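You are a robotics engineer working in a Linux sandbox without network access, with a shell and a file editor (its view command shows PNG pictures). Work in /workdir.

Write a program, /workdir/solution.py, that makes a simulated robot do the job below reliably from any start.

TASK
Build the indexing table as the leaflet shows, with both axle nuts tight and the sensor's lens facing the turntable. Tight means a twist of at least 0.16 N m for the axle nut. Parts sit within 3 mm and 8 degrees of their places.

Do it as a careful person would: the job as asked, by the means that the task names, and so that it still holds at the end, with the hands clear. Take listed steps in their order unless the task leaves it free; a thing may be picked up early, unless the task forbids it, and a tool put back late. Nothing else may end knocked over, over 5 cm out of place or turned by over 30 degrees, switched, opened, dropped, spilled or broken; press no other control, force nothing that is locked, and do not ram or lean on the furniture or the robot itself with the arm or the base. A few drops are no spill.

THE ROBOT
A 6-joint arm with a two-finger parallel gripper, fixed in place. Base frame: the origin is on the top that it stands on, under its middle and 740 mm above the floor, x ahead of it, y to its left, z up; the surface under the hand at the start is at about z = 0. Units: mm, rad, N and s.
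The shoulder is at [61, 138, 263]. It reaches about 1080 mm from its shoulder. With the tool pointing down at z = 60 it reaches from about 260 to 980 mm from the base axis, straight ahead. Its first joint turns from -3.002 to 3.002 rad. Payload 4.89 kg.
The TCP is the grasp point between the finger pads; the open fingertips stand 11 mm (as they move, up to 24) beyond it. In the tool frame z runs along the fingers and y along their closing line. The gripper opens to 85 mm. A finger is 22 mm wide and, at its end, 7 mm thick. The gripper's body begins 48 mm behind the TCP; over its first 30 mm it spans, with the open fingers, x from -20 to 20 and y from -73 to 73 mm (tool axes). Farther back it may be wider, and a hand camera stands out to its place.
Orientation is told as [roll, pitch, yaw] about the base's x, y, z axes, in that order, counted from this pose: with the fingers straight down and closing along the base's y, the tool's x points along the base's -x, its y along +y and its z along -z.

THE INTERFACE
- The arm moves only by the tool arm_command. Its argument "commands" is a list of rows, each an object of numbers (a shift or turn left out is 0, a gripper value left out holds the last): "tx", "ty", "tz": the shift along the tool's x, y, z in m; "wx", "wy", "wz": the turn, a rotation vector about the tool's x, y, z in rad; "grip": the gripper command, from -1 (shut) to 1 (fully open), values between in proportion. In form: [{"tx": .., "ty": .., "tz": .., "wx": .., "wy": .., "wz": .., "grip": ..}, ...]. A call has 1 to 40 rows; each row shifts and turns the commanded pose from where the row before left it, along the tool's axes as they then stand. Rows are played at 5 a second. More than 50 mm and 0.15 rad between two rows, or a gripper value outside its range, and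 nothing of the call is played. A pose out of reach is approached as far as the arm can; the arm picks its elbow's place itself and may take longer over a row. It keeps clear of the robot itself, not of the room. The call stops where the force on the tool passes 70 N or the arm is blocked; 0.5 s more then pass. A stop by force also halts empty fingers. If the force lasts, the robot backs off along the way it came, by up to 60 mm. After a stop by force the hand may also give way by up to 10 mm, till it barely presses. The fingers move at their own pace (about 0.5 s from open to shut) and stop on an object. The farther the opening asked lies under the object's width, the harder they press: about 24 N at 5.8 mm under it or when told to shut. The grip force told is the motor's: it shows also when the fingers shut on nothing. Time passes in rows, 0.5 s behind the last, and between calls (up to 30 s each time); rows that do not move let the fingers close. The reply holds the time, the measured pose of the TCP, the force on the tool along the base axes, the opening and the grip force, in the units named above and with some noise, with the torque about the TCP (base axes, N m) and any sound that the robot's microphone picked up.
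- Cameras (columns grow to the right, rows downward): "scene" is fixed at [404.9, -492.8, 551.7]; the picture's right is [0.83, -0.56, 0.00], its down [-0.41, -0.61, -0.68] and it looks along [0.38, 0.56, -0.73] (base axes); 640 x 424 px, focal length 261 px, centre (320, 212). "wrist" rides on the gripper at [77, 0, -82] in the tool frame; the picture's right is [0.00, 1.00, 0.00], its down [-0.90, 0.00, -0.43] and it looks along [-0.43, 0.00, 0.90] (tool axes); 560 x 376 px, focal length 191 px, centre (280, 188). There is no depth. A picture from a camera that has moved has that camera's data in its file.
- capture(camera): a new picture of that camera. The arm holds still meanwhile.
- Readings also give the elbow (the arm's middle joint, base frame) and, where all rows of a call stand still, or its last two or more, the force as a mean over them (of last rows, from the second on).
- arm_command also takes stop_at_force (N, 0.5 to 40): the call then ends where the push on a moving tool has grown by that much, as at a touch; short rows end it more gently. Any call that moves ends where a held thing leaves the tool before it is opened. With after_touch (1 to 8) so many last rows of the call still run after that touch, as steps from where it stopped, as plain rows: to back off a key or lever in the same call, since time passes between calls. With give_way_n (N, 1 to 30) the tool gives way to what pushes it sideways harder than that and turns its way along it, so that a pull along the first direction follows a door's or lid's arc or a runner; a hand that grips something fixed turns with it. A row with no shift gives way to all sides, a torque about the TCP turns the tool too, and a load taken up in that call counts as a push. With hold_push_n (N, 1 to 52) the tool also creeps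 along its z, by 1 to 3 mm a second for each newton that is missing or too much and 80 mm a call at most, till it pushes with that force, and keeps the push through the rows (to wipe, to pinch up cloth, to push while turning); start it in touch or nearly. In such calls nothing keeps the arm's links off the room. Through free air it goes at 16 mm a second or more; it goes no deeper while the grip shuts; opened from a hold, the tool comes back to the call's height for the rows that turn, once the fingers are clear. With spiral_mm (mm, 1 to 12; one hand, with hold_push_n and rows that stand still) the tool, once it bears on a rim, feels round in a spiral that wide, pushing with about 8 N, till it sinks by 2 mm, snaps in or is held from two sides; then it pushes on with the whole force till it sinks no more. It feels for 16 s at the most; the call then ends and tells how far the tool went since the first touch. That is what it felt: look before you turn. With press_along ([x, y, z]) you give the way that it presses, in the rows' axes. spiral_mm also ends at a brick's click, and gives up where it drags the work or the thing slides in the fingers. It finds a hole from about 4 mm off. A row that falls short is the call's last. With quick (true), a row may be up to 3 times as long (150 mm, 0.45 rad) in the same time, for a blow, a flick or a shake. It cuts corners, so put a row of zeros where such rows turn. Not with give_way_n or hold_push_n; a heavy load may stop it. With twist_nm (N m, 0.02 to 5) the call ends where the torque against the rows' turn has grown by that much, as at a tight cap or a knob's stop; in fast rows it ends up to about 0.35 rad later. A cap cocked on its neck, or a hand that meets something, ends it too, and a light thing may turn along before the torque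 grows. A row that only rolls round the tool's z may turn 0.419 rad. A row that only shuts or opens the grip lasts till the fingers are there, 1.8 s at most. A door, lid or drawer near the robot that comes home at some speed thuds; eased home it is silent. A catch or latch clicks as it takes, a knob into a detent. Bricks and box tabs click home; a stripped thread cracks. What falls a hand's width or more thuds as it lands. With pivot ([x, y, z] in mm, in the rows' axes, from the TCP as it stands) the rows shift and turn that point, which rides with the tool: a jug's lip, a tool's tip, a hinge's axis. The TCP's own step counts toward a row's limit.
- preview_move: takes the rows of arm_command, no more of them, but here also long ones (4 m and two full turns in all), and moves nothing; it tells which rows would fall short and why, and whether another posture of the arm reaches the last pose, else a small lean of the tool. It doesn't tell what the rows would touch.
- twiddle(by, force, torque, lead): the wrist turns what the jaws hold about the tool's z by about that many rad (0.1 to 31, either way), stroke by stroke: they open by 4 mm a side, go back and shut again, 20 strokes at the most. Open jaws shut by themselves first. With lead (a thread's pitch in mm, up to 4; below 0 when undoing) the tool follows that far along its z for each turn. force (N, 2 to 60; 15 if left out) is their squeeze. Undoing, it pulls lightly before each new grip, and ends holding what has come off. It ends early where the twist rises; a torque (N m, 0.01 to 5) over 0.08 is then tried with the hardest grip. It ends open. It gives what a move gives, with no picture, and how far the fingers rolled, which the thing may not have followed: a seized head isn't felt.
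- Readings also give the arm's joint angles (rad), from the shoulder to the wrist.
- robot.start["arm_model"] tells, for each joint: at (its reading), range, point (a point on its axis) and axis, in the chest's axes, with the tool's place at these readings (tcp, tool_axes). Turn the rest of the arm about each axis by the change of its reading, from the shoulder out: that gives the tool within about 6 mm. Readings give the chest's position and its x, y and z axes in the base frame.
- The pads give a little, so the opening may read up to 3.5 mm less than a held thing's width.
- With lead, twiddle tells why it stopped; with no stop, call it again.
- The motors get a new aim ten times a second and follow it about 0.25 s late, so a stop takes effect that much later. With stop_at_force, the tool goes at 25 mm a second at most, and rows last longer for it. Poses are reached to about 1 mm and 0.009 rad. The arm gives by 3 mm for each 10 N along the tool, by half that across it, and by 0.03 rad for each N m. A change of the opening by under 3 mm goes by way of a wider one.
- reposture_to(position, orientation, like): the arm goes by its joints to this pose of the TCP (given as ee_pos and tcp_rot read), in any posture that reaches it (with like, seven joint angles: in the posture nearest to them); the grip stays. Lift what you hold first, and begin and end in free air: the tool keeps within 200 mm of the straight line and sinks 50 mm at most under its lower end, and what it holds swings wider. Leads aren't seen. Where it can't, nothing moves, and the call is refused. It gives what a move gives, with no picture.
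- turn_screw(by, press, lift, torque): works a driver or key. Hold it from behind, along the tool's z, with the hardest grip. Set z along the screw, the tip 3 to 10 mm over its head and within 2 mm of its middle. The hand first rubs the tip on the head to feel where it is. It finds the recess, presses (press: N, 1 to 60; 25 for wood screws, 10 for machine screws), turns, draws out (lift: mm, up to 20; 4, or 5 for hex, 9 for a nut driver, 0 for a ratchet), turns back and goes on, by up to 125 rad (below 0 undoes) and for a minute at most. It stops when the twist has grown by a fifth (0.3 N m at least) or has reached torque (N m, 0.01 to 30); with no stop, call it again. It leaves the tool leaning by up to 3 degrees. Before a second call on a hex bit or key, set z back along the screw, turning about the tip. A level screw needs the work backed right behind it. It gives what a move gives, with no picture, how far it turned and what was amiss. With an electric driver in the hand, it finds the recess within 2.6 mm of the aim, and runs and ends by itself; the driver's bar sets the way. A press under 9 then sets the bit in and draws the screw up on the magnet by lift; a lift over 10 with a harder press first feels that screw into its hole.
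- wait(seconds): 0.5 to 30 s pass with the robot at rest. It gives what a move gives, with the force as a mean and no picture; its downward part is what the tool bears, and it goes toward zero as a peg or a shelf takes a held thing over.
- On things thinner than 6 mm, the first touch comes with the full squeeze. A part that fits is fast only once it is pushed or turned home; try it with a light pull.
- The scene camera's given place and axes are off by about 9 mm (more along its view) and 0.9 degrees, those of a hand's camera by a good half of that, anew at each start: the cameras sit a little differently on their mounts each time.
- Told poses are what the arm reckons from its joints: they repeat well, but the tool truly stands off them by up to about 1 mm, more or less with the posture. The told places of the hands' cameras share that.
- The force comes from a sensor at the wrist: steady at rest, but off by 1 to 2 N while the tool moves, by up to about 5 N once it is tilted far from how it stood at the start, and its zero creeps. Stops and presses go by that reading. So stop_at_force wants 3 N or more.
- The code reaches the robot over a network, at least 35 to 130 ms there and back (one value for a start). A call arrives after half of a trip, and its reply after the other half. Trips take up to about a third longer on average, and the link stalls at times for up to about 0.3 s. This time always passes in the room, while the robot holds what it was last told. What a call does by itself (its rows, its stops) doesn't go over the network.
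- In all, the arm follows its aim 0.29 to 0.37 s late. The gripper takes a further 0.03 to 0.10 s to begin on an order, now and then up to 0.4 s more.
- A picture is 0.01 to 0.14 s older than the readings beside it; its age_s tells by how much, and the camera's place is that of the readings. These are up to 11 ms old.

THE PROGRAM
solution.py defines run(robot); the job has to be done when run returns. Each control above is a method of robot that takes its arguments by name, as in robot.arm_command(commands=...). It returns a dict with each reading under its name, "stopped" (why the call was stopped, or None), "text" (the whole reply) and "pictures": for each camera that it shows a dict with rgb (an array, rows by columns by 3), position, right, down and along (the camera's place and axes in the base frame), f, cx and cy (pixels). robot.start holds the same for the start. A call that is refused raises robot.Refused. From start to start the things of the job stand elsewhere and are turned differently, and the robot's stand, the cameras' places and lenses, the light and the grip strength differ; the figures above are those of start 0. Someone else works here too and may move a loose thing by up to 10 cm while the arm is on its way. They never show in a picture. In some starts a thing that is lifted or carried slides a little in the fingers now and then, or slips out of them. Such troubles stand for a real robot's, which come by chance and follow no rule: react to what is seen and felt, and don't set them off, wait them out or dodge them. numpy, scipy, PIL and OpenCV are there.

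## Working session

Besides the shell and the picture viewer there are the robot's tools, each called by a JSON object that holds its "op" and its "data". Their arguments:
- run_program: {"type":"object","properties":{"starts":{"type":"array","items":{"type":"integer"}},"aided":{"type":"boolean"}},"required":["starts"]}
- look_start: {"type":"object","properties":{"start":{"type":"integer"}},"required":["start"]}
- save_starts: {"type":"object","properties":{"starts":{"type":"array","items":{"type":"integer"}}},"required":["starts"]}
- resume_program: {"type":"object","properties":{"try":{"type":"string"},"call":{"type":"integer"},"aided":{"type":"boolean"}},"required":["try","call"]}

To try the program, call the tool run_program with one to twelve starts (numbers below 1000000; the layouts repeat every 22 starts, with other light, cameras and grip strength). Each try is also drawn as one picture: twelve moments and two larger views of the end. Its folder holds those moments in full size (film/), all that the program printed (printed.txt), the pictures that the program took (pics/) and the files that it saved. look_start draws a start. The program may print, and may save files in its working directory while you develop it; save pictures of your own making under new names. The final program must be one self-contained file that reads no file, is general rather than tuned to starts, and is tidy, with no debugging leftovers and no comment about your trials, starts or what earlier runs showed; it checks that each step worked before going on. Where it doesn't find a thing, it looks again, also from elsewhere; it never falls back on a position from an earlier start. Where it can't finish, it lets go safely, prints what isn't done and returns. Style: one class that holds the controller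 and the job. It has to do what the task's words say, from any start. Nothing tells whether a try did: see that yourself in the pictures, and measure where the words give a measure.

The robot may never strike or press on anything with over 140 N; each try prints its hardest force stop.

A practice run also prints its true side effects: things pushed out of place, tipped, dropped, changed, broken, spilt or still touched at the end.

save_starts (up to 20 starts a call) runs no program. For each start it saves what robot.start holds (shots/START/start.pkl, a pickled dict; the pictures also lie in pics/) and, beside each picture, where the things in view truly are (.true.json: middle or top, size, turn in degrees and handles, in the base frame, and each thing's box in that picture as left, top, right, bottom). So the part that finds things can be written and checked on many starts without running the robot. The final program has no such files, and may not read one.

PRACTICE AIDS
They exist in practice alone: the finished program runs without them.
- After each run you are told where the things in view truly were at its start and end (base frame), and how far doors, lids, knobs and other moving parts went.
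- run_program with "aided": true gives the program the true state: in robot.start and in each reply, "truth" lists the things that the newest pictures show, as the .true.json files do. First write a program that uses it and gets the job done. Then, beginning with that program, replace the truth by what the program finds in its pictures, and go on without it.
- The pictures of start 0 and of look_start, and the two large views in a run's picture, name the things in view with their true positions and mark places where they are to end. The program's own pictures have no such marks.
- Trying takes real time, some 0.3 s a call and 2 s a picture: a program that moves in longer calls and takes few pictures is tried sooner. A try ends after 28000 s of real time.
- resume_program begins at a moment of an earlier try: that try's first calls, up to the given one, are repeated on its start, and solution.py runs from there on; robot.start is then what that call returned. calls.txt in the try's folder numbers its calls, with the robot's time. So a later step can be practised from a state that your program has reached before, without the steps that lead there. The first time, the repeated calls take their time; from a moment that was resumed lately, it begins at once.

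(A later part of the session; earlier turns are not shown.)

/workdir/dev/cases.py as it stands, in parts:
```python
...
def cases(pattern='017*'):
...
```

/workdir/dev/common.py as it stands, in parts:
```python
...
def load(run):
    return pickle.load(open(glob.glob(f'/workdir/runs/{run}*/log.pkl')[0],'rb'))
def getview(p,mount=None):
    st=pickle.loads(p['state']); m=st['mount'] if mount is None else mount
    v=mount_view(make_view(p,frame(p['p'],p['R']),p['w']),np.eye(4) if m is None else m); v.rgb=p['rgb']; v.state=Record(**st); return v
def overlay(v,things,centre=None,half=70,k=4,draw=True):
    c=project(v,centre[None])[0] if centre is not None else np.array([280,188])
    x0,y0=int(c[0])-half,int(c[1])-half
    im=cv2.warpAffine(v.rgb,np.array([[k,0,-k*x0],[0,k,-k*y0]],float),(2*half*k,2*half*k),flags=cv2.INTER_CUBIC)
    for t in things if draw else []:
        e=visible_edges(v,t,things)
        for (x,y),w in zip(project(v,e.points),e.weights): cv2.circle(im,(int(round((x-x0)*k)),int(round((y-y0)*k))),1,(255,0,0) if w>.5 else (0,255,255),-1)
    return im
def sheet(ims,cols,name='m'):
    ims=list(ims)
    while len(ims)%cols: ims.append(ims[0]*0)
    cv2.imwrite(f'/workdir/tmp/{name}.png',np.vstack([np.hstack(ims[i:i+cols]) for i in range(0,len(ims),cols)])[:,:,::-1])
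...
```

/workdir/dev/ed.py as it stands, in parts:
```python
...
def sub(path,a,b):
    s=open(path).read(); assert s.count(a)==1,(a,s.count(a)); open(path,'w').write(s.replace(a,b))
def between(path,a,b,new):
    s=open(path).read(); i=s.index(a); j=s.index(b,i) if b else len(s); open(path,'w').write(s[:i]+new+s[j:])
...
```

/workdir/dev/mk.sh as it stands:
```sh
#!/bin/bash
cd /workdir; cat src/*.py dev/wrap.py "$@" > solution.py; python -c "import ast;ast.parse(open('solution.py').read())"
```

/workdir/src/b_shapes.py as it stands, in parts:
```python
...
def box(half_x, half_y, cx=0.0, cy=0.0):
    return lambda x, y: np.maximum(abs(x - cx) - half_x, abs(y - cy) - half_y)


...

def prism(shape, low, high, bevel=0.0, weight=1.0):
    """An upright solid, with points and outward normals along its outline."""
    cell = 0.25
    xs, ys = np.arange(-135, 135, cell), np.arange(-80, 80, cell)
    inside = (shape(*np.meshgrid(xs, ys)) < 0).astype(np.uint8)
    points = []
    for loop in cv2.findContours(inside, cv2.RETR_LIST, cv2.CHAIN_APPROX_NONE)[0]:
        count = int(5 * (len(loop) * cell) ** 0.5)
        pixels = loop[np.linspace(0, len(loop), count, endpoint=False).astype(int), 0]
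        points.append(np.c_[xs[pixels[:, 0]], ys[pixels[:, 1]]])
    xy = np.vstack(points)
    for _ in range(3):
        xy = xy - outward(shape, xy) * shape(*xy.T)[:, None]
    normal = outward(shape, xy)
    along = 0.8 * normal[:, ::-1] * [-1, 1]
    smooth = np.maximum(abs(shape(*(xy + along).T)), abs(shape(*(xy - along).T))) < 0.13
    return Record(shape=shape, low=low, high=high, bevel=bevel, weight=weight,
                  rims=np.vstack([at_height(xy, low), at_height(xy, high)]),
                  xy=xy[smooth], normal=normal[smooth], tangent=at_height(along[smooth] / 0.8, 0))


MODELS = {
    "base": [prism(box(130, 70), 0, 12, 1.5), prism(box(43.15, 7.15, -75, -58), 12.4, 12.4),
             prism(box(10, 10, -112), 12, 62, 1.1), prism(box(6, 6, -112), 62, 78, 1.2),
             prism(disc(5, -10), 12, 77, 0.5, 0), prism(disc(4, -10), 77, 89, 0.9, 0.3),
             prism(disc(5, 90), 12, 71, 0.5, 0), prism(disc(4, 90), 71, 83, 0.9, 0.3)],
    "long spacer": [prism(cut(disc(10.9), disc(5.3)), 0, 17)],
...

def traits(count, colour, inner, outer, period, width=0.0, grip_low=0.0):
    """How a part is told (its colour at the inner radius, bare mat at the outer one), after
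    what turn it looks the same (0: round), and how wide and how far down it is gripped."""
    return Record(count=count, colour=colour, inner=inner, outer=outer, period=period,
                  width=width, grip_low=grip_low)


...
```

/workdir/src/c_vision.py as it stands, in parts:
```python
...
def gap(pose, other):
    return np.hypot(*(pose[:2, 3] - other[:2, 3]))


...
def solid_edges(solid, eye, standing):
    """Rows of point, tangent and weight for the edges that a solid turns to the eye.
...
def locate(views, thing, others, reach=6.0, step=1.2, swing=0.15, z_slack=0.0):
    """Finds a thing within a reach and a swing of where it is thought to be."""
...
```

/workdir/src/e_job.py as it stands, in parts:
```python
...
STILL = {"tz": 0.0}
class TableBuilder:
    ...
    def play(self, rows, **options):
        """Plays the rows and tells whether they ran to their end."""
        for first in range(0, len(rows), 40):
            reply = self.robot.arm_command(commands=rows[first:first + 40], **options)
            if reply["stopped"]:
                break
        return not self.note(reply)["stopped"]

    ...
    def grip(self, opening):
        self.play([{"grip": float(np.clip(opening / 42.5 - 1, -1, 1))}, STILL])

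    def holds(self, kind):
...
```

```bash
cd /workdir && cat dev/ed.py; cat dev/regress.py; cat src/c_vision.py
```

```text
A,B,C,D,J=['/workdir/src/'+n+'.py' for n in('a_head','b_shapes','c_vision','d_planning','e_job')]
def sub(path,a,b):
    s=open(path).read(); assert s.count(a)==1,(a,s.count(a)); open(path,'w').write(s.replace(a,b))
def between(path,a,b,new):
    s=open(path).read(); i=s.index(a); j=s.index(b,i) if b else len(s); open(path,'w').write(s[:i]+new+s[j:])
F='/workdir/src/d_stray.py'
# compares locate on the pick pictures between an old source dir and src; also full swing
exec(open('/workdir/dev/common.py').read())
O={}; exec(''.join(open(f).read() for f in sorted(glob.glob(sys.argv[1]+'/*.py'))),O)
rows={}; to=tn=tf=0
for r in sys.argv[2:]:
    L=load(r); prev=''
    for i,p in enumerate(L):
        first=p['name'].startswith('look<pick') and not prev.startswith('look<pick'); prev=p['name']
        if not first: continue
        v=getview(p); th=min(v.state.loose,key=lambda t:gap(t.pose,v.tool)); ot=[t for t in v.state.loose+v.state.built if t is not th]
        T=[t for t in truths(p['truth']) if t.kind==th.kind and gap(t.pose,th.pose)<5]
        if not T: continue
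        t0=time.time(); a=O['locate']([v],th,ot); t1=time.time(); b=locate([v],th,ot); t2=time.time(); c=locate([v],th,ot,swing=FULL); t3=time.time(); to+=t1-t0; tn+=t2-t1; tf+=t3-t2
        per=PARTS[th.kind].period or 1e-9; dy=lambda P,Q:abs(np.degrees(wrap(yaw_of(P)-yaw_of(Q),per)))
        rows.setdefault(th.kind,[]).append([a.quality,b.quality,c.quality,gap(a.pose,b.pose),dy(a.pose,b.pose),gap(b.pose,c.pose),dy(b.pose,c.pose),dy(a.pose,T[0].pose),dy(c.pose,T[0].pose)])
for k,x in rows.items():
    x=np.array(x); print(f'{k:13}',len(x),'qmean',x[:,:3].mean(0),'qmin',x[:,:3].min(0),'max',x[:,3:].max(0))
print(to,tn,tf)

# ------------------------------------------------------------------- geometry

def wrap(angle, period=2 * np.pi):
    return (angle + period / 2) % period - period / 2


def unit(vectors):
    return vectors / (np.linalg.norm(vectors, axis=-1, keepdims=True) + 1e-12)


def turn_z(angle):
    c, s = np.cos(angle), np.sin(angle)
    return np.array([[c, -s, 0.0], [s, c, 0.0], [0.0, 0.0, 1.0]])


def frame(position, axes):
    pose = np.eye(4)
    pose[:3, :3], pose[:3, 3] = axes, position
    return pose


def placed(x, y, z, yaw=0.0):
    return frame([x, y, z], turn_z(yaw))


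def yaw_of(pose):
    return np.arctan2(pose[1, 0], pose[0, 0])


def motion_about(pivot, step):
    """The rigid motion that turns by step[3:] about the pivot and shifts by step[:3]."""
    axes = Rotation.from_rotvec(step[3:]).as_matrix()
    return frame(pivot + step[:3] - axes @ pivot, axes)


def spin(pose, angle):
    """The motion that turns a pose about the upright line through it."""
    return motion_about(pose[:3, 3], np.r_[np.zeros(5), angle])


def upright(pose):
    return pose[2, 2] > np.cos(0.04)


def moved(thing, motion):
    return Record(kind=thing.kind, pose=motion @ thing.pose)


def gap(pose, other):
    return np.hypot(*(pose[:2, 3] - other[:2, 3]))


def apply(pose, points):
    return points @ pose[:3, :3].T + pose[:3, 3]


def unapply(pose, points):
    return (points - pose[:3, 3]) @ pose[:3, :3]


# --------------------------------------------------------------------- vision

FAINT = 2.5  # the gradient below which an edge is lost in the grain


def tip_reach(opening):
    """How far the fingertips stand beyond the TCP."""
    return np.sqrt(57.0 ** 2 - (opening / 2 - 5.0) ** 2) - 32.7


def make_view(picture, tool, opening):
    """Prepares a picture: its colour gradient, its tint and the told camera pose."""
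    rgb = picture["rgb"].astype(np.float32)
    lifted = 80 * (rgb / 110) ** 1.4
    grey = lifted.mean(axis=2, keepdims=True)
    vivid = cv2.GaussianBlur(grey + 2.5 * (lifted - grey), (0, 0), 0.65)
    logs = np.log(cv2.GaussianBlur(rgb, (0, 0), 0.9) + 6)
    axes = Rotation.from_matrix(np.c_[picture["right"], picture["down"], picture["along"]])
    told = frame(picture["position"], axes.as_matrix())
    return Record(told=told, camera=told, tool=tool, opening=opening, f=picture["f"],
                  centre=np.array([picture["cx"], picture["cy"]]) - 0.5,
                  gradient=[cv2.Scharr(vivid, -1, *order) / 32 for order in ((1, 0), (0, 1))],
                  tint=logs[..., [1, 1]] - logs[..., [0, 2]], brightness=rgb[..., 1],
                  clear=np.ones(rgb.shape[:2], np.uint8))


def mount_view(view, mount, margin=2):
    """Corrects a wrist view for the camera's mount and masks the gripper out of it."""
    view.camera = view.told @ mount
    half, tip = view.opening / 2, tip_reach(view.opening)
    finger = [(half, tip), (half + 7, tip), (half + 15, tip - 20), (half + 17, tip - 38), (half, tip - 38)]
    knuckle = [(half + 3, tip - 37), (half + 31, tip - 44), (half + 31, -75), (7, -75)]
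    palm = [(0, -48), (30, -48), (30, -75), (0, -75)]
    view.clear[:] = 1
    for profile, depth in ((finger, 11), (knuckle, 19), (palm, 20)):
        for side in (1, -1):
            corners = np.array([(x, side * y, z) for y, z in profile for x in (-depth, depth)])
            pixels = project(view, apply(view.tool, corners)).round().astype(np.int32)
            cv2.fillConvexPoly(view.clear, cv2.convexHull(pixels), 0)
    view.clear = cv2.erode(view.clear, np.ones((2 * margin + 1,) * 2), borderValue=0)
    return view


def project(view, points):
    q = unapply(view.camera, points)
    return q[..., :2] / np.maximum(q[..., 2:], 1.0) * view.f + view.centre


def sample(image, pixels, order=cv2.INTER_LINEAR):
    """The image's values at a two-dimensional array of pixel places; 0 outside."""
    pixels = np.clip(pixels, -9, 9999).astype(np.float32)
    return cv2.remap(image, pixels[..., 0], pixels[..., 1], order)


def height_of(kind):
    return max(solid.high for solid in MODELS[kind])


def rims_of(kind):
    return np.vstack([solid.rims for solid in MODELS[kind] if solid.high > solid.low])


def hidden(points, eye, thing):
    """Which of the points the thing hides from the eye."""
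    points = unapply(thing.pose, points)
    rays = unit(unapply(thing.pose, eye) - points)
    nearest = -(points * rays).sum(axis=1)
    chord = np.sqrt(np.maximum((PARTS[thing.kind].outer + 14) ** 2 + nearest ** 2 - (points ** 2).sum(axis=1), 0))
    covered = np.zeros(len(points), bool)
    for solid in MODELS[thing.kind] if chord.any() else []:
        ends = ([[solid.low], [solid.high - solid.bevel]] - points[:, 2]) / (rays[:, 2] + 1e-12)
        enter = np.maximum(ends.min(axis=0), np.maximum(nearest - chord, 0.1))
        leave = np.minimum(ends.max(axis=0), nearest + chord)
        through = np.flatnonzero((leave > enter) & ~covered)
        if len(through):
            run = np.linspace(enter[through], leave[through], 4 + int(np.median((leave - enter)[through]) / 3))
            x, y, _ = np.moveaxis(points[through] + run[..., None] * rays[through], 2, 0)
            covered[through] = (solid.shape(x, y) < np.minimum(0.08 * run - 0.05, 1.0)).any(axis=0)
    return covered


def solid_edges(solid, eye, standing):
    """Rows of point, tangent and weight for the edges that a solid turns to the eye.

    Rounded edges count little from the near side; so do the foot and the flanks of what is standing.
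    """
    facing = ((eye[:2] - solid.xy) * solid.normal).sum(axis=1) / np.linalg.norm(eye - [0, 0, solid.high])
    near_trust = 0.1 if solid.bevel else 0.6 if solid.high > solid.low else 1.0
    for z, face_seen in ((solid.high, eye[2] > solid.high), (solid.low, eye[2] < solid.low)):
        if face_seen:
            rim, trust = solid.xy - solid.bevel * solid.normal, np.where(facing > -0.1, near_trust, 1.0)
        else:
            rim, trust = solid.xy, (facing * (solid.high - solid.low) > 1.5) * (0.1 if standing else 1.0)
        yield np.c_[at_height(rim, z), solid.tangent, solid.weight * trust][trust > 0]
    if solid.high > solid.low and not standing:
        sight = (solid.rims[:, :2] - eye[:2]) @ [1, 1j]
        bearings = np.angle(sight / sight.mean())
        for x, y, _ in solid.rims[[bearings.argmin(), bearings.argmax()]]:
            yield [(x, y, z, 0, 0, 1, solid.weight) for z in np.arange(solid.low + 1.5, solid.high - 1, 1.5)]


def visible_edges(view, thing, others=()):
    """Points, tangents and weights of the edges of a thing that the view can see."""
    eye, standing = unapply(thing.pose, view.camera[:3, 3]), abs(thing.pose[2, 2]) > 0.8
    rows = np.vstack([edge for solid in MODELS[thing.kind] if solid.weight for edge in solid_edges(solid, eye, standing)])
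    points = apply(thing.pose, rows[:, :3])
    shadowed = points[:, 2] < points[:, 2].min() + (0 if standing else 7)
    keep = (sample(view.clear, project(view, points)[None], cv2.INTER_NEAREST)[0] > 0) & ~shadowed
    for blocker in [thing] + [other for other in others if other is not thing]:
        if keep.any():
            keep[keep] = ~hidden(points[keep], view.camera[:3, 3], blocker)
    return Record(points=points[keep], tangents=rows[keep, 3:6] @ thing.pose[:3, :3].T,
                  weights=rows[keep, 6])


def image_normals(view, points, tangents):
    pixels = project(view, points)
    along = unit(project(view, points + 0.1 * tangents) - pixels)
    return pixels, along[..., ::-1] * [1, -1]


def match_edges(view, edges, spread):
    """For each edge point: its normal, the distance to the picture's edge and that edge's strength."""
    pixels, normals = image_normals(view, edges.points, edges.tangents)
    steps = np.arange(-2.5 * spread - 0.5, 2.5 * spread + 0.6, 0.25)
    line = pixels[:, None] + steps[:, None] * normals[:, None]
    gx, gy = (sample(g, line, cv2.INTER_CUBIC) for g in view.gradient)
    nx, ny = normals[:, :1, None], normals[:, 1:, None]
    strength = np.linalg.norm(gx * nx + gy * ny, axis=2)
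    askew = np.linalg.norm(gx * ny - gy * nx, axis=2)[:, 1:-1]
    left, mid, right = strength[:, :-2], strength[:, 1:-1], strength[:, 2:]
    crests = (mid >= left) & (mid > right) & (askew < 0.6 * mid)
    merit = crests * np.sqrt(mid) * np.exp(-0.5 * (steps[1:-1] / spread) ** 2)
    best = np.arange(len(pixels)), merit.argmax(axis=1)
    bend = np.minimum(left[best] - 2 * mid[best] + right[best], -1e-6)
    shift = np.clip(0.5 * (left[best] - right[best]) / bend, -0.5, 0.5)
    return normals, steps[1:-1][best[1]] + 0.25 * shift, mid[best] * crests[best]


def edge_equations(view, thing, others, pivot, spread):
    """Linear equations that pull a thing's edges onto the picture's.

    Their unknowns are the thing's shift and turn (base axes, about the
    pivot), then the camera's shift and turn (its own axes).
    """
    edges = visible_edges(view, thing, others)
    if len(edges.points) < 5:
        return None
    normals, miss, strength = match_edges(view, edges, spread)
    q = unapply(view.camera, edges.points)
    pull = np.c_[normals, -(normals * q[:, :2]).sum(axis=1) / q[:, 2]] * view.f / q[:, 2:]
    pull_base = pull @ view.camera[:3, :3].T
    slopes = np.c_[pull_base, np.cross(edges.points - pivot, pull_base),
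                   -pull, np.cross(pull, q)]
    clarity = strength ** 2 / (strength ** 2 + FAINT ** 2)
    weights = edges.weights * clarity / (1 + (miss / (0.4 * spread)) ** 2)
    agreement = edges.weights * (strength > FAINT) * (abs(miss) < 0.7)
    return Record(slopes=slopes, miss=miss, weights=weights, seen=edges.weights.sum(), agreed=agreement.sum())


def fit(views, group, others, slack, start=None, about=None, spreads=(2.0, 1.3, 0.9, 0.8, 0.8)):
    """The rigid motion that lays a group of things onto the pictures, and how well it does.

    slack tells how far each of the six coordinates may well be off, in the frame `about`.
    """
    result = Record(motion=np.eye(4) if start is None else start, quality=0.0, seen=0.0)
    about = result.motion @ (group[0].pose if about is None else about)
    to_base = np.kron(np.eye(2), about[:3, :3])
    stiffness = 1 / np.maximum(slack, 1e-6) ** 2
    total = np.zeros(6)
    for spread in spreads:
        things = [moved(thing, result.motion) for thing in group]
        found = [edge_equations(view, thing, things + list(others), about[:3, 3], spread)
                 for view in views for thing in things]
        found = [each for each in found if each]
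        if not found:
            break
        slopes = np.vstack([each.slopes[:, :6] for each in found]) @ to_base
        weighted = slopes.T * np.concatenate([each.weights for each in found])
        miss = np.concatenate([each.miss for each in found])
        step = np.linalg.solve(weighted @ slopes + np.diag(stiffness), weighted @ miss - stiffness * total)
        total += step
        result.motion = motion_about(about[:3, 3], to_base @ step) @ result.motion
        result.seen = sum(each.seen for each in found)
        result.quality = sum(each.agreed for each in found) / (result.seen + 3)
    result.pose = result.motion @ group[0].pose
    return result


def search(views, group, others, reach, step, turns=(0.0,)):
    """The level motions, out of a grid, that lay the group on the strongest edges; best first."""
    line = np.arange(-reach, reach + step / 2, step)
    shifts = np.array([(x, y, 0.0) for x in line for y in line])
    ranking = []
    for turn in turns:
        things = [moved(thing, spin(group[0].pose, turn)) for thing in group]
        score, seen = np.zeros(len(shifts)), 3.0
        for view in views:
            for thing in things:
                edges = visible_edges(view, thing, things + list(others))
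                if len(edges.points) < 5:
                    continue
                normals = image_normals(view, edges.points, edges.tangents)[1].astype(np.float32)
                pixels = project(view, edges.points + shifts[:, None])
                gx, gy = (sample(g, pixels) for g in view.gradient)
                across = np.linalg.norm(gx * normals[:, :1] + gy * normals[:, 1:], axis=2)
                askew = np.linalg.norm(gx * normals[:, 1:] - gy * normals[:, :1], axis=2)
                merit = np.sqrt(np.clip(across - askew, 0, 40)) * sample(view.clear, pixels, cv2.INTER_NEAREST)
                score += merit @ edges.weights
                seen += edges.weights.sum()
        ranking.append((score.max() / seen, placed(*shifts[score.argmax()]) @ spin(group[0].pose, turn)))
    return [motion for _, motion in sorted(ranking, key=lambda entry: -entry[0])]


def locate(views, thing, others, reach=6.0, step=1.2, swing=0.15, z_slack=0.0):
    """Finds a thing within a reach and a swing of where it is thought to be."""
    part = PARTS[thing.kind]
    turn_step = min(3 * step / part.outer, 0.15)
    count = round(min(swing, part.period / 2) / turn_step)
    starts = search(views, [thing], others, reach, step, turn_step * np.arange(-count, count + 1))
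    slack = (9, 9, z_slack, 0, 0, 1 if part.period else 0)
    level = placed(*thing.pose[:3, 3])
    return max((fit(views, [thing], others, slack, start, level) for start in starts[:3]), key=lambda f: f.quality)


def locate_held(view, thing):
    """Finds a part in the fingers: it may have slid down, and a wheel may have swung about their closing line."""
    part = PARTS[thing.kind]
    pads = placed(*apply(thing.pose, np.array([0, 0, part.grip_low + 5])), yaw_of(view.tool))
    wheel = part.outer > 50
    slack = ((1, 1, 3, 0.005, 0.1) if wheel else (0.2, 1, 3, 0, 0.002)) + (0.1 if part.period else 0,)
    starts = [motion_about(pads[:3, 3], np.r_[0, 0, -slide, swing * pads[:3, 1]])
              for slide in np.arange(0, 14, 1.5) for swing in (np.arange(-5, 6) * 0.08 if wheel else [0])]
    return max((fit([view], [thing], [], slack, start, pads) for start in starts),
               key=lambda f: f.quality - 0.01 * np.linalg.norm(f.pose[:3, 3] - thing.pose[:3, 3]))


def calibrate(views, things, mount, spreads):
    """Fits the camera's mount together with the poses of things that stand on one level, which it updates."""
    for spread in spreads:
        normal = np.diag(np.r_[[0.01] * 3, [3000.0] * 3, 0.1, [0.01, 0.01, 10.0] * len(things)])
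        pull = np.zeros(len(normal))
        for view in views:
            mount_view(view, mount)
            for index, thing in enumerate(things):
                found = gap(thing.pose, view.camera) < 260 and edge_equations(
                    view, thing, things, thing.pose[:3, 3], spread)
                if found:
                    slots = np.r_[0:7, 7 + 3 * index:10 + 3 * index]
                    slopes = found.slopes[:, np.r_[6:12, 2, 0, 1, 5]]
                    normal[np.ix_(slots, slots)] += slopes.T * found.weights @ slopes
                    pull[slots] += slopes.T * found.weights @ found.miss
        step = np.linalg.solve(normal, pull)
        mount = mount @ motion_about(np.zeros(3), step[:6])
        for thing, (x, y, yaw) in zip(things, step[7:].reshape(-1, 3)):
            thing.pose = motion_about(thing.pose[:3, 3], np.r_[x, y, step[6], 0, 0, yaw]) @ thing.pose
    for view in views:
        mount_view(view, mount)
    return mount


def colour_masks(view):
    """Sorts the pixels by colour, taking the green mat as the measure of the colour cast."""
    red, blue = view.tint[..., 0], view.tint[..., 1]
    mat = np.array([0.16, 0.13])
    greenish = view.tint[(view.brightness > 60) & (view.clear > 0) & (red > 0.06) & (blue > 0.03)]
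    for window in (0.12, 0.06, 0.04):
        near = greenish[np.linalg.norm(greenish - mat, axis=1) < window]
        if len(near) > 500:
            mat = np.median(near, axis=0)
    is_mat = np.hypot(red - mat[0], blue - mat[1]) < 0.085
    red, blue = mat[0] - 0.17 - red, mat[1] - 0.08 - blue
    return {"mat": is_mat,
            "slate": np.hypot(red + 0.04, blue - 0.085) < 0.065,
            "grey": (np.hypot(red, blue) < 0.13) & (blue - red < 0.09) & ~is_mat,
            "red": (red > 0.22) & (blue > -0.4 * red),
            "orange": (red > 0.3) & (blue < -0.4 * red) & (blue > -2.8 * red),
            "yellow": (red > -0.05) & (blue < -0.22) & (blue < -1.8 * red),
            "blue": (blue > 0.18) & (red < -0.1)}


def bench_map(views, middle, half, cell=2.0, masks=colour_masks):
    """A plan of the bench: for each colour, its share in each cell, by the steepest views."""
    line = np.arange(-half, half, cell)
    points = np.dstack([*np.meshgrid(middle[0] + line, middle[1] + line), np.full((len(line),) * 2, 10.0)])
    shares, total = {}, 1e-9
    for view in views:
        ray = points - view.camera[:3, 3]
        length = np.linalg.norm(ray, axis=2)
        pixels = project(view, points)
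        weight = (ray[..., 2] / length) ** 6 * (300 / length) ** 2 * sample(view.clear, pixels, cv2.INTER_NEAREST)
        total = total + weight
        for colour, mask in masks(view).items():
            shares[colour] = shares.get(colour, 0) + weight * sample(mask.astype(np.float32), pixels)
    return Record(corner=points[0, 0, :2], cell=cell, seen=total > 1e-4,
                  shares={colour: (share / total).astype(np.float32) for colour, share in shares.items()})


def ring_mean(plan, colour, radius):
    line = np.arange(-int(radius / plan.cell) - 2, int(radius / plan.cell) + 3) * plan.cell
    ring = (abs(np.hypot(line, line[:, None]) - radius) <= plan.cell).astype(np.float32)
    return cv2.filter2D(plan.shares[colour], -1, ring / ring.sum(), borderType=cv2.BORDER_CONSTANT)


def peaks(plan, score, count, apart, least):
    """The places and heights of a score's highest peaks over the plan."""
    for _ in range(count):
        _, best, _, where = cv2.minMaxLoc(score)
        if best < least:
            return
        yield plan.corner + plan.cell * np.array(where), best
        cv2.circle(score, where, int(apart / plan.cell), 0, -1)


def likely_spots(plan, kind):
    """Places where a patch of the part's colour and size lies on the mat."""
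    part = PARTS[kind]
    score = ring_mean(plan, part.colour, part.inner)
    score *= ring_mean(plan, "mat", part.outer) - ring_mean(plan, "mat", part.inner)
    return peaks(plan, score, part.count + 3, part.outer, 0.15)


def best_views(views, pose, count=2):
    """The views that show a place best: unhidden, near and from above."""
    def merit(view):
        around = pose[:3, 3] + [[0, 0, 10], [20, 0, 10], [-20, 0, 10], [0, 20, 10], [0, -20, 10]]
        ray = view.camera[:3, 3] - pose[:3, 3]
        clear = sample(view.clear, project(view, around)[None], cv2.INTER_NEAREST).mean()
        return clear ** 4 * ray[2] / (ray @ ray)
    return sorted(views, key=merit, reverse=True)[:count]


def detect(views, plan, kinds, known, table_z):
    """The upright parts of these kinds that lie free on the mat, apart from the known things."""
    finds = []
    for kind in kinds:
        for spot, score in likely_spots(plan, kind):
            thing = Record(kind=kind, pose=placed(*spot, table_z))
            if any(gap(thing.pose, other.pose) < PARTS[other.kind].inner + 8 for other in known):
                continue
            reach = 4 + PARTS[kind].outer / 9
            result = locate(best_views(views, thing.pose), thing, known, reach, reach / 5, FULL)
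            if result.quality > 0.4:
                finds.append((result.quality + 0.3 * score, Record(kind=kind, pose=result.pose)))
    taken = []
    for _, thing in sorted(finds, key=lambda find: -find[0]):
        room = sum(other.kind == thing.kind for other in known + taken) < PARTS[thing.kind].count
        if room and all(gap(thing.pose, other.pose) > PARTS[thing.kind].inner + PARTS[other.kind].inner
                        for other in taken):
            taken.append(thing)
    return taken


def read_plan(plan, layer, points):
    return sample(layer, (points[..., :2] - plan.corner) / plan.cell)


def rough_base(plan):
    """The base as the slate patch shows it; it may still be the wrong way round."""
    for spot, _ in likely_spots(plan, "base"):
        cells = plan.corner + plan.cell * np.argwhere(plan.shares["slate"] > 0.5)[:, ::-1]
        for _ in range(3):
            patch = cells[np.linalg.norm(cells - spot, axis=1) < 150]
            spot = patch.mean(axis=0)
        length = np.linalg.eigh(np.cov(patch.T))[1][:, 1]
        return Record(kind="base", pose=placed(*spot, 0, np.arctan2(length[1], length[0])))
    return None


def rough_mount(views, base):
    """A first guess of the camera's shift on its mount, from where the base seems to be in each view."""
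    def sighting(view, turn):
        guesses = (Record(kind="base", pose=base.pose @ placed(0, 0, z, turn)) for z in (-9, 0, 9))
        return max((locate([view], guess, [], 27, 2.25, z_slack=20) for guess in guesses), key=lambda f: f.quality)

    sightings = max(([sighting(view, turn) for view in views] for turn in (0, np.pi)),
                    key=lambda results: sum(result.quality for result in results))
    good = [(view, result.pose) for view, result in zip(views, sightings) if result.quality > 0.5]
    if len(good) < 4:
        return None
    rows = np.vstack([np.c_[np.eye(3)[:, :2], -view.told[:3, :3]] for view, _ in good])
    seems = np.concatenate([pose[:3, 3] for _, pose in good])
    trust = np.ones(len(seems))
    for _ in range(8):
        solution = np.linalg.lstsq(rows * trust[:, None], seems * trust, rcond=None)[0]
        trust = 1 / np.hypot(1, (rows @ solution - seems) / 2)
    base.pose = placed(*solution[:2], 0, yaw_of(sum(pose for _, pose in good)))
    return placed(*solution[2:])


def mat_of(plan):
    """The mat's border, and for each cell of the plan how far inside that it lies."""
    green = cv2.morphologyEx((plan.shares["mat"] > 0.5).astype(np.uint8), cv2.MORPH_OPEN, np.ones((7, 7)))
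    outline = max(cv2.findContours(green, cv2.RETR_EXTERNAL, cv2.CHAIN_APPROX_SIMPLE)[0], key=cv2.contourArea)
    inside = cv2.drawContours(np.zeros_like(green), [outline], -1, 1, -1)
    cells = cv2.distanceTransform(inside, cv2.DIST_L2, 5) - cv2.distanceTransform(1 - inside, cv2.DIST_L2, 5)
    return Record(plan=plan, border=at_height(plan.corner + plan.cell * outline[:, 0], 10), room=plan.cell * cells)
```

```bash
cd /workdir && cat src/d_stray.py; sed -n 288,300p src/e_job.py
```

```text
# ----------------------------------------------------- parts that have fallen

def evidence(view, kind, known, border):
    """For each pixel: 1 if it looks like a missing part, 0 if that cannot be told, -1 if it does not."""
    masks, colour = colour_masks(view), PARTS[kind].colour
    alike = masks[colour]
    if colour == "grey":
        shade = view.brightness / np.median(view.brightness[masks["mat"]])
        alike = alike & (shade < 0.8) | masks["slate"] & (shade < 0.5) if kind == "nest" else alike & (shade > 0.6)
    unexplained = cv2.fillPoly(np.zeros_like(view.clear), [project(view, border).astype(np.int32)], 1)
    for thing in known:
        if PARTS[thing.kind].colour in (colour, "slate") and (thing.kind == "nest") == (kind == "nest"):
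            for solid in MODELS[thing.kind][thing.kind == "base":]:
                pixels = project(view, apply(thing.pose, solid.rims)).round().astype(np.int32)
                cv2.fillConvexPoly(unexplained, cv2.convexHull(pixels), 0)
    return (np.where(alike, cv2.erode(unexplained, np.ones((5, 5))), -1.0) * view.clear).astype(np.float32)


def fallen_spots(views, clue_of, kind, middle):
    """The places where a patch of a missing part's colour and size lies unexplained; best first."""
    plan = bench_map(views, middle, 600, masks=lambda view: {kind: np.maximum(clue_of(view), 0)})
    size = PARTS[kind].inner / plan.cell
    score = cv2.GaussianBlur(plan.shares[kind], (0, 0), 0.7 * size)
    score -= 0.7 * cv2.GaussianBlur(plan.shares[kind], (0, 0), 2 * size)
    return [spot for spot, _ in peaks(plan, score, 3, PARTS[kind].outer + 20, 0.05)]


def edge_field(view):
    """Each pixel's edge as a vector at twice its normal's angle, so that blurring keeps lines and drops grain."""
    gx, gy = view.gradient
    field = np.dstack([(gx * gx - gy * gy).sum(axis=2), 2 * (gx * gy).sum(axis=2)])
    return field * view.clear[..., None] / (np.linalg.norm(field, axis=2, keepdims=True) + 3 * FAINT ** 2)


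def tumble(views, clues, kind, spot):
    """Lets poses of every attitude climb towards a part's colour and edges; gives the best ones."""
    def scores(axes, places, maps):
        points, tangents = rows[:, :3] @ axes.transpose(0, 2, 1) + places[:, None], rows[:, 3:] @ axes.transpose(0, 2, 1)
        total = 0.1 * np.minimum(points[..., 2].min(axis=1) + 3, 0) - (np.hypot(*(places - spot).T[:2]) > 45)
        for view, field in zip(views, maps):
            pixels, normals = image_normals(view, points, tangents)
            (colour, cos, sin), (x, y) = sample(field, pixels).T, normals.T
            total += (colour + cos * (x * x - y * y) + sin * 2 * x * y).mean(axis=0)
        return total

    chance, middle, count = np.random.default_rng(0), height_of(kind) / 2, 1200
    rows = np.vstack([np.c_[at_height(solid.xy, z - middle), solid.tangent]
                      for solid in MODELS[kind] if solid.weight for z in {solid.low, solid.high}])
    rows = chance.permutation(rows)[:100]
    angles = np.c_[chance.uniform(0, FULL, count), chance.integers(3, size=count) * QUARTER, chance.uniform(0, FULL, count)]
    axes = Rotation.from_euler("zyz", angles).as_matrix()
    places = spot + chance.uniform((-30, -30, 5), (30, 30, 70), (count, 3))
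    fields = [np.dstack([cv2.dilate(clue, np.ones((3, 3))), edge_field(view)]) for view, clue in zip(views, clues)]
    for blur in np.geomspace(PARTS[kind].outer / 7, 1, 4):
        maps = [cv2.GaussianBlur(field, (0, 0), blur) * np.float32([0.5, blur ** 0.5, blur ** 0.5]) for field in fields]
        best = scores(axes, places, maps)
        for _ in range(50):
            steps = chance.normal(0, 2 * blur, (len(best), 6)) * chance.random((len(best), 6)) ** 2
            new_axes = Rotation.from_rotvec(steps[:, 3:] / PARTS[kind].outer).as_matrix() @ axes
            new_places = places + steps[:, :3] * [1, 1, 2]
            score = scores(new_axes, new_places, maps)
            better = score > best
            axes[better], places[better], best[better] = new_axes[better], new_places[better], score[better]
        keep = np.argsort(-best)[:len(best) // 3]
        axes, places = axes[keep], places[keep]
    return [frame(*pose) @ placed(0, 0, -middle) for pose in zip(places, axes)]


def laid_flat(kind, pose, level):
    """The pose that a part takes as it drops onto its nearest face."""
    axis = pose[:3, abs(pose[2, :3]).argmax()]
    turn = unit(np.cross(axis, [0, 0, axis[2]])) * np.arccos(min(abs(axis[2]), 1.0))
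    pose = turned_over(kind, pose, turn @ pose[:3, :3])
    return raised(pose, level - apply(pose, rims_of(kind))[:, 2].min())


def locate_fallen(views, clues, kind, spot, built):
    """Finds a part that rests in any attitude near a spot of the table; flat on the table is the likeliest."""
    def fits(pose):
        flat = laid_flat(kind, pose, spot[2])
        yield fit(views, [Record(kind=kind, pose=flat)], built, (5, 5, 0.2, 0, 0, 0.2), about=placed(*flat[:3, 3])), 0.1
        free = fit(views, [Record(kind=kind, pose=pose)], built, (5, 5, 5, 0.2, 0.2, 0.2))
        rims = apply(free.pose, rims_of(kind))
        air = min(clearance(rims, built).min(), rims[:, 2].min() - spot[2])
        yield free, np.interp(air, (-11, -1, 2, 10), (-0.8, 0, 0, -0.08))

    def best_fit(poses):
        return max((each for pose in poses for each in fits(pose)),
                   key=lambda each: each[0].seen ** 0.5 * (each[0].quality + each[1] - 0.3))[0]

    part = PARTS[kind]
    pose = best_fit(tumble(views, clues, kind, spot)).pose
    pose = best_fit(turned_over(kind, pose, turn) for turn in Rotation.create_group("O").as_rotvec()).pose
    if kind in REVERSIBLE and pose[:3, 2] @ (SHOULDER + [0, 0, 1500] - pose[:3, 3]) < 0:
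        pose = turned_over(kind, pose)
    return best_fit(pose @ placed(0, 0, 0, turn) for turn in np.arange(0, part.period + 0.01, 5 / part.outer))
    def merits(self, poses, opening, things):
        """Rates tool poses: the hand should be clear, upright and not wound up."""
        balls = hand_balls(opening)
        points = np.array([apply(pose, balls[:, :3]) for pose in poses])
        room = (self.room_at(points, things) - balls[:, 3]).min(axis=1)
        leans, rolls = np.transpose([(lean_of(pose), posture(pose).roll) for pose in poses])
        return np.minimum(room, 12) + 4 * np.minimum(room, 3) - 14 * leans - 0.4 * rolls ** 2

    def best_placing(self, kind, seat, held, things, period=None):
        """The merit and the turn about the seat of the best way to put a held part there."""
        turns = np.arange(0, FULL - 0.01, period or PARTS[kind].period or FULL / 24)
        options = [(turn, spin(seat, turn) @ seat @ np.linalg.inv(held)) for turn in turns]
        options = [(turn, pose) for turn, pose in options if reachable(pose) and reachable(raised(pose, 50))]
```

```bash
cd /workdir && python - <<'E'
exec(open('dev/ed.py').read())
sub(J,'''        self.play([{"grip": float(np.clip(opening / 42.5 - 1, -1, 1))}, STILL])
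''','''        rows = [{"grip": float(np.clip(opening / 42.5 - 1, -1, 1))}, STILL]
        if not self.play(rows) and self.opening < opening - 3:  # a stop halts the fingers as they open
            self.play(rows)
''')
E
cp -r src tmp/src_020; cat dev/common.py | head -30; timeout 500 python dev/regress.py tmp/src_016 $(ls runs | grep '^016\|^014' | head -17)
```

```text
import pickle,sys,json,time,glob,os
exec(''.join(open(f).read() for f in sorted(glob.glob('/workdir/src/*.py'))))
np.set_printoptions(suppress=True,precision=2,linewidth=190)
NAMES={'indexer base':'base','workpiece nest':'nest','axle nut':'nut','optical sensor':'sensor'}
def truths(T):
    T=T['things'] if isinstance(T,dict) else T
    for t in T:
        if t['name']=='leaflet': continue
        k=NAMES.get(t['name'],t['name']); P=placed(*t['centre'][:2],t['foot_top_z'][0],np.radians(t['yaw']))
        if k=='drive wheel': P=P@placed(-11.4,0,0)
        if k=='sensor': P=P@placed(-2,0,0)
        yield Record(kind=k,pose=P)
def load(run):
    return pickle.load(open(glob.glob(f'/workdir/runs/{run}*/log.pkl')[0],'rb'))
def getview(p,mount=None):
    st=pickle.loads(p['state']); m=st['mount'] if mount is None else mount
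    v=mount_view(make_view(p,frame(p['p'],p['R']),p['w']),np.eye(4) if m is None else m); v.rgb=p['rgb']; v.state=Record(**st); return v
def overlay(v,things,centre=None,half=70,k=4,draw=True):
    c=project(v,centre[None])[0] if centre is not None else np.array([280,188])
    x0,y0=int(c[0])-half,int(c[1])-half
    im=cv2.warpAffine(v.rgb,np.array([[k,0,-k*x0],[0,k,-k*y0]],float),(2*half*k,2*half*k),flags=cv2.INTER_CUBIC)
    for t in things if draw else []:
        e=visible_edges(v,t,things)
        for (x,y),w in zip(project(v,e.points),e.weights): cv2.circle(im,(int(round((x-x0)*k)),int(round((y-y0)*k))),1,(255,0,0) if w>.5 else (0,255,255),-1)
    return im
def sheet(ims,cols,name='m'):
    ims=list(ims)
    while len(ims)%cols: ims.append(ims[0]*0)
    cv2.imwrite(f'/workdir/tmp/{name}.png',np.vstack([np.hstack(ims[i:i+cols]) for i in range(0,len(ims),cols)])[:,:,::-1])
def ps(P): return f"[{P[0,3]:.2f} {P[1,3]:.2f} {P[2,3]:.2f} y{np.degrees(yaw_of(P)):.1f} t{np.degrees(np.arccos(min(abs(P[2,2]),1))):.1f}]"
long spacer   17 qmean [0.93 0.93 0.93] qmin [0.93 0.93 0.93] max [0.01 0.   0.   0.   0.   0.  ]
short spacer  18 qmean [0.92 0.92 0.92] qmin [0.91 0.91 0.91] max [0.01 0.   0.   0.   0.   0.  ]
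drive wheel   19 qmean [0.87 0.87 0.87] qmin [0.8 0.8 0.8] max [0.08 0.15 0.   0.   0.54 0.54]
star wheel    17 qmean [0.9 0.9 0.9] qmin [0.81 0.81 0.81] max [0.05 0.09 0.   0.   0.48 0.48]
hand wheel    17 qmean [0.92 0.92 0.92] qmin [0.9 0.9 0.9] max [0.01 0.04 0.   0.   0.83 0.83]
turntable     18 qmean [0.88 0.88 0.88] qmin [0.8 0.8 0.8] max [0.   0.09 0.   0.   1.36 1.36]
nut           32 qmean [0.87 0.86 0.86] qmin [0.73 0.72 0.72] max [0.02 0.   0.   0.   0.   0.  ]
nest          64 qmean [0.85 0.85 0.85] qmin [0.66 0.66 0.66] max [0.01 0.   0.   0.   0.   0.  ]
sensor        21 qmean [0.82 0.72 0.72] qmin [0.72 0.59 0.59] max [0.17 0.72 0.05 0.87 1.71 2.42]
6.2466254234313965 6.463619709014893 23.85122776031494
```

```bash
cd /workdir && grep -A2 '"sensor": \[' tmp/src_016/b_shapes.py tmp/src_018/b_shapes.py src/b_shapes.py; cat > tmp/sens.py <<'E'
exec(open('/workdir/dev/common.py').read())
ims=[]
for r in sys.argv[1:]:
    L=load(r); prev=''
    for i,p in enumerate(L):
        if not p['name'].startswith('look<pick'): continue
        v=getview(p)
        if not v.state.loose: continue
        th=min(v.state.loose,key=lambda t:gap(t.pose,v.tool))
        if th.kind!='sensor' or gap(th.pose,v.tool)>30: continue
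        b=locate([v],th,[]); th.pose=b.pose; print(r,i,round(b.quality,2),round(b.seen))
        ims+= [overlay(v,[th],th.pose[:3,3]+[0,0,15],half=35,k=4,draw=d) for d in (0,1)]
sheet(ims[:16],4)
E
python tmp/sens.py 016_start13 016_start14 016_start15 014_start6
```

```text
tmp/src_016/b_shapes.py:    "sensor": [prism(box(12, 12), 14, 28, 1.0), prism(box(12, 12), 0, 14, 0, 0), prism(arrow, 28.4, 28.4),
tmp/src_016/b_shapes.py-               prism(box(2, 6, 14), 14, 26, 0, 0)],
tmp/src_016/b_shapes.py-}
--
tmp/src_018/b_shapes.py:    "sensor": [prism(box(12, 12), 19.3, 28, 1.0), prism(box(12, 12), 0, 17.3), prism(arrow, 28.4, 28.4),
tmp/src_018/b_shapes.py-               prism(box(6.2, 6.2), 0, 0), prism(box(2, 6, 14), 14, 26, 0, 0.2)],
tmp/src_018/b_shapes.py-}
--
src/b_shapes.py:    "sensor": [prism(box(12, 12), 19.3, 28, 1.0), prism(box(12, 12), 0, 17.3), prism(arrow, 28.4, 28.4),
src/b_shapes.py-               prism(box(6.2, 6.2), 0, 0), prism(box(2, 6, 14), 14, 26, 0, 0.2)],
src/b_shapes.py-}
016_start13 72 0.75 45
016_start13 73 0.71 59
016_start13 74 0.67 47
016_start14 75 0.75 59
016_start14 76 0.78 60
016_start14 77 0.82 47
016_start15 72 0.72 54
016_start15 73 0.88 63
016_start15 74 0.88 49
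014_start6 61 0.78 54
014_start6 62 0.84 63
```

View /workdir/tmp/m.png

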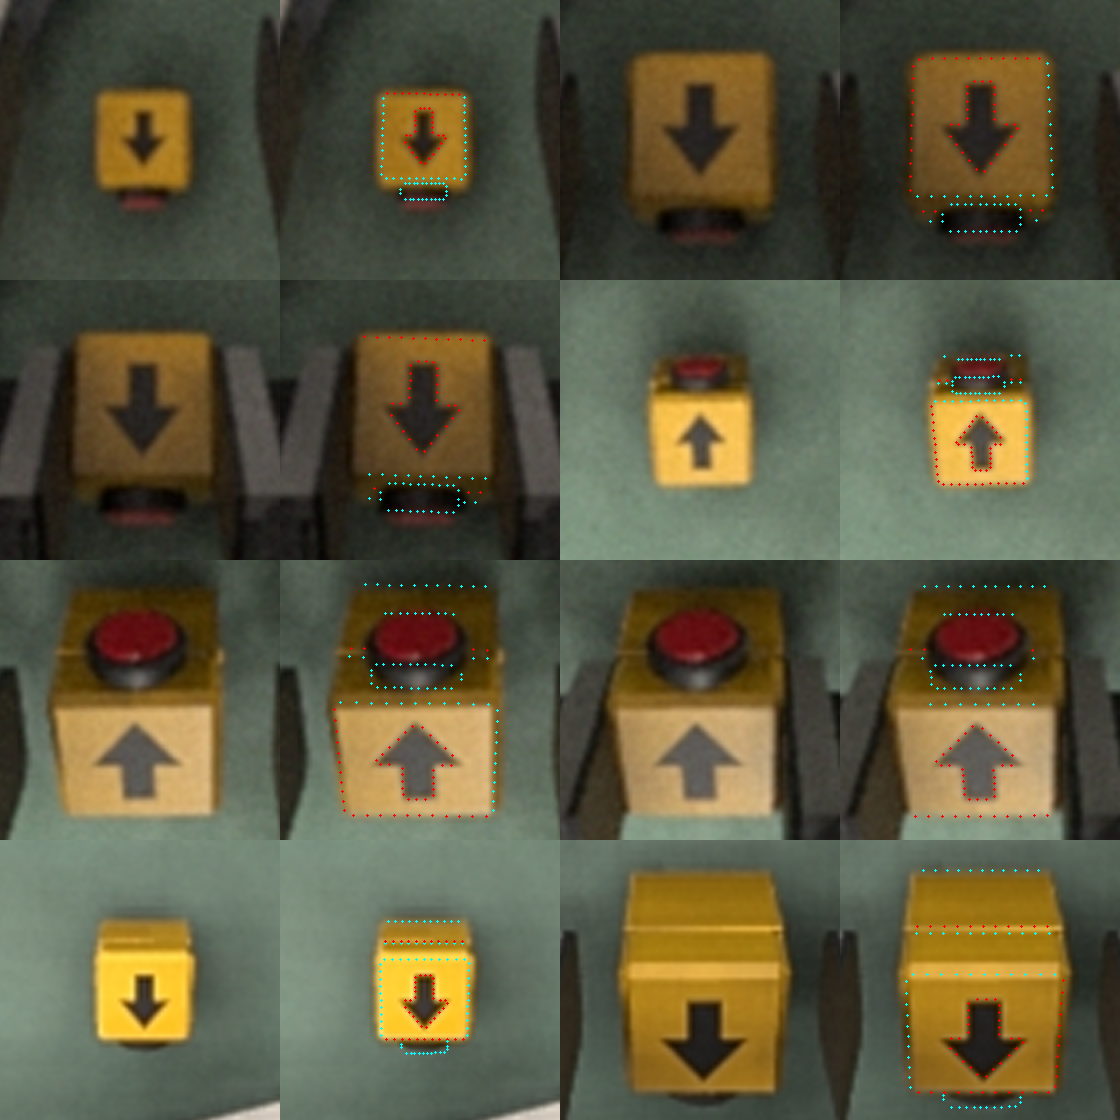

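```bash
cd /workdir && python - <<'E'
exec(open('dev/ed.py').read())
sub(B,'''def prism(shape, low, high, bevel=0.0, weight=1.0):
    """An upright solid, with points and outward normals along its outline."""''','''def prism(shape, low, high, bevel=0.0, weight=1.0, from_above=True):
    """An upright solid, with points and outward normals along its outline.

    weight tells how much its edges count, and from_above whether they do while the part stands.
    """''')
sub(B,"bevel=bevel, weight=weight,","bevel=bevel, weight=weight, from_above=from_above,")
between(B,'    "sensor": [prism','}\n\n\ndef traits','''    "sensor": [prism(box(12, 12), 19.3, 28, 1.0), prism(arrow, 28.4, 28.4), prism(box(6.2, 6.2), 0, 0),
               prism(box(12, 12), 0, 17.3, from_above=False), prism(box(2, 6, 14), 14, 26, 0, 0.2, from_above=False)],
''')
sub(C,'''    rows = np.vstack([edge for solid in MODELS[thing.kind] if solid.weight for edge in solid_edges(solid, eye, standing)])
''','''    solids = [solid for solid in MODELS[thing.kind] if solid.weight and (solid.from_above or thing.pose[2, 2] < 0.8)]
    rows = np.vstack([edge for solid in solids for edge in solid_edges(solid, eye, standing)])
''')
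E
sed -i 's/if not T: continue/if not T or th.kind not in os.environ.get("K",th.kind): continue/' dev/regress.py
K=sensor timeout 500 python dev/regress.py tmp/src_016 $(ls runs | grep '^016\|^014' | head -17); cat dev/strayeval.py; python - <<'E'
import pickle
from types import SimpleNamespace as Record
C=pickle.load(open('/workdir/tmp/cases.pkl','rb'))
print(type(C),len(C)); 
try: print([(i,c['kind']) for i,c in enumerate(C)])
except Exception as e: print(type(C[0]), C[0].__dict__.keys() if hasattr(C[0],'__dict__') else len(C[0]))
E
```

```text
sensor        21 qmean [0.82 0.81 0.81] qmin [0.72 0.73 0.73] max [0.03 0.21 0.05 0.27 1.71 1.5 ]
0.7243289947509766 0.683823823928833 2.619570016860962
exec(open('/workdir/dev/common.py').read())
from multiprocessing import Pool
cv2.setNumThreads(1)
C=pickle.load(open('/workdir/tmp/cases.pkl','rb'))
def one(i):
    c=C[i]; t0=time.time(); V=[getview(p) for p in c.close]; O=[getview(p) for p in c.over]; st=V[0].state; known=st.built+st.loose
    plan=bench_map(O,from_polar(st.bearing,520,0),600); border=mat_of(plan).border
    spot=np.r_[c.at[:2]+np.random.default_rng(i).normal(0,9,2),st.built[0].pose[2,3]]
    r=locate_fallen(V,[evidence(v,c.kind,known,border) for v in V],c.kind,spot,st.built)
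    tilt=np.degrees(np.arccos(np.clip(r.pose[2,2],-1,1))); P=apply(r.pose,rims_of(c.kind)); big=PARTS[c.kind].outer>50
    T=[t for p in c.close for t in (p['truth']['things'] if isinstance(p['truth'],dict) else p['truth']) if NAMES.get(t['name'],t['name'])==c.kind]
    T=min(T,key=lambda t:np.hypot(*(t['centre'][:2]-c.at[:2]))) if T else dict(centre=c.at,tilt=c.tilt)
    mid=apply(r.pose,np.array([11.4*(c.kind=='drive wheel')+2*(c.kind=='sensor'),0,height_of(c.kind)/2])); d=np.linalg.norm(mid-T['centre']); dt=abs(tilt-T['tilt'])
    if c.kind in('long spacer','short spacer','hand wheel'): dt=min(dt,abs(180-tilt-T['tilt']))
    ok=d<3.5 and dt<7
    im=overlay(V[1],[Record(kind=c.kind,pose=r.pose)],c.at+[0,0,10],80 if big else 40,1 if big else 2); cv2.putText(im,f'{i} {r.quality:.2f} {tilt:.0f}/{T["tilt"]:.0f}',(2,12),0,.45,(255,255,0) if ok else (255,0,255),1)
    return f"{i} {c.kind} q{r.quality:.2f} n{r.seen:.0f} d{d:.1f} tilt {tilt:.0f}/{T['tilt']} {time.time()-t0:.0f}s",ok,im,r.quality,dt
with Pool(2) as p: R=p.map(one,[int(a) for a in sys.argv[1:]] or [i for i in range(len(C)) if i not in(7,)],1)
print('\n'.join(r[0] for r in R if not r[1])); print('ok',sum(r[1] for r in R),'of',len(R),'q',np.sort([r[3] for r in R if r[1]])[:10],'dt',np.sort([r[4] for r in R if r[1]])[-10:])
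sheet([r[2] for r in R if not r[1]] or [R[0][2]],8)
<class 'list'> 65
<class 'types.SimpleNamespace'> dict_keys(['name', 'kind', 'tilt', 'at', 'yaw', 'over', 'close'])
```

```bash
cd /workdir && dev/mk.sh && cat dev/mocks.sh && dev/mocks.sh 3 "{}" 8 "{}" 2>&1 | tail -20; tail -3 solution.py
```

```text
#!/bin/bash
cd /workdir; export OMP_NUM_THREADS=1
(python dev/mock.py $1 "${2:-dict()}" > tmp/mockA.txt 2>&1 & python dev/mock.py $3 "${4:-dict()}" > tmp/mockB.txt 2>&1; wait)
for f in tmp/mock[AB].txt; do grep -A18 Traceback $f | grep -v '^$'; grep 'Trying\|REAL\|Not done\|Done' $f; grep END $f | sed 's/END //; s/\.[0-9]*//g' | tr '\n' ' '; echo; done
Done: the indexing table is built.
REAL 39.51204800605774 calls 292
base [-0 0 0 y-0 t0] short spacer [90 0 12 y137 t0] long spacer [-9 0 12 y-33 t0] drive wheel [90 -0 22 y-0 t0] star wheel [-10 0 29 y90 t0] turntable [-10 0 56 y0 t0] hand wheel [90 -0 56 y179 t0] nest [-9 -50 62 y160 t0] nest [-10 50 62 y-137 t0] nest [40 0 62 y83 t0] nest [-60 -0 62 y112 t0] sensor [-112 0 62 y0 t0] nut [90 -0 71 y-176 t0] nut [-10 -0 77 y0 t0] 
Done: the indexing table is built.
REAL 40.720130443573 calls 275
base [0 0 0 y0 t0] short spacer [91 0 12 y12 t0] long spacer [-9 0 12 y158 t0] drive wheel [90 -0 22 y-0 t0] star wheel [-10 0 29 y90 t0] turntable [-10 -0 56 y-0 t0] hand wheel [90 0 56 y179 t0] nest [-60 -0 62 y19 t0] nest [-9 -50 62 y26 t0] nest [40 -0 62 y68 t0] nest [-9 49 62 y23 t0] sensor [-111 0 62 y0 t0] nut [-9 -0 77 y125 t0] nut [90 -0 71 y81 t0] 
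    except Exception: print(traceback.format_exc())
    pickle.dump(spy.log,open('log.pkl','wb'))
    print('REAL',time.time()-t0,'calls',spy.n); print('\n'*3000)
```

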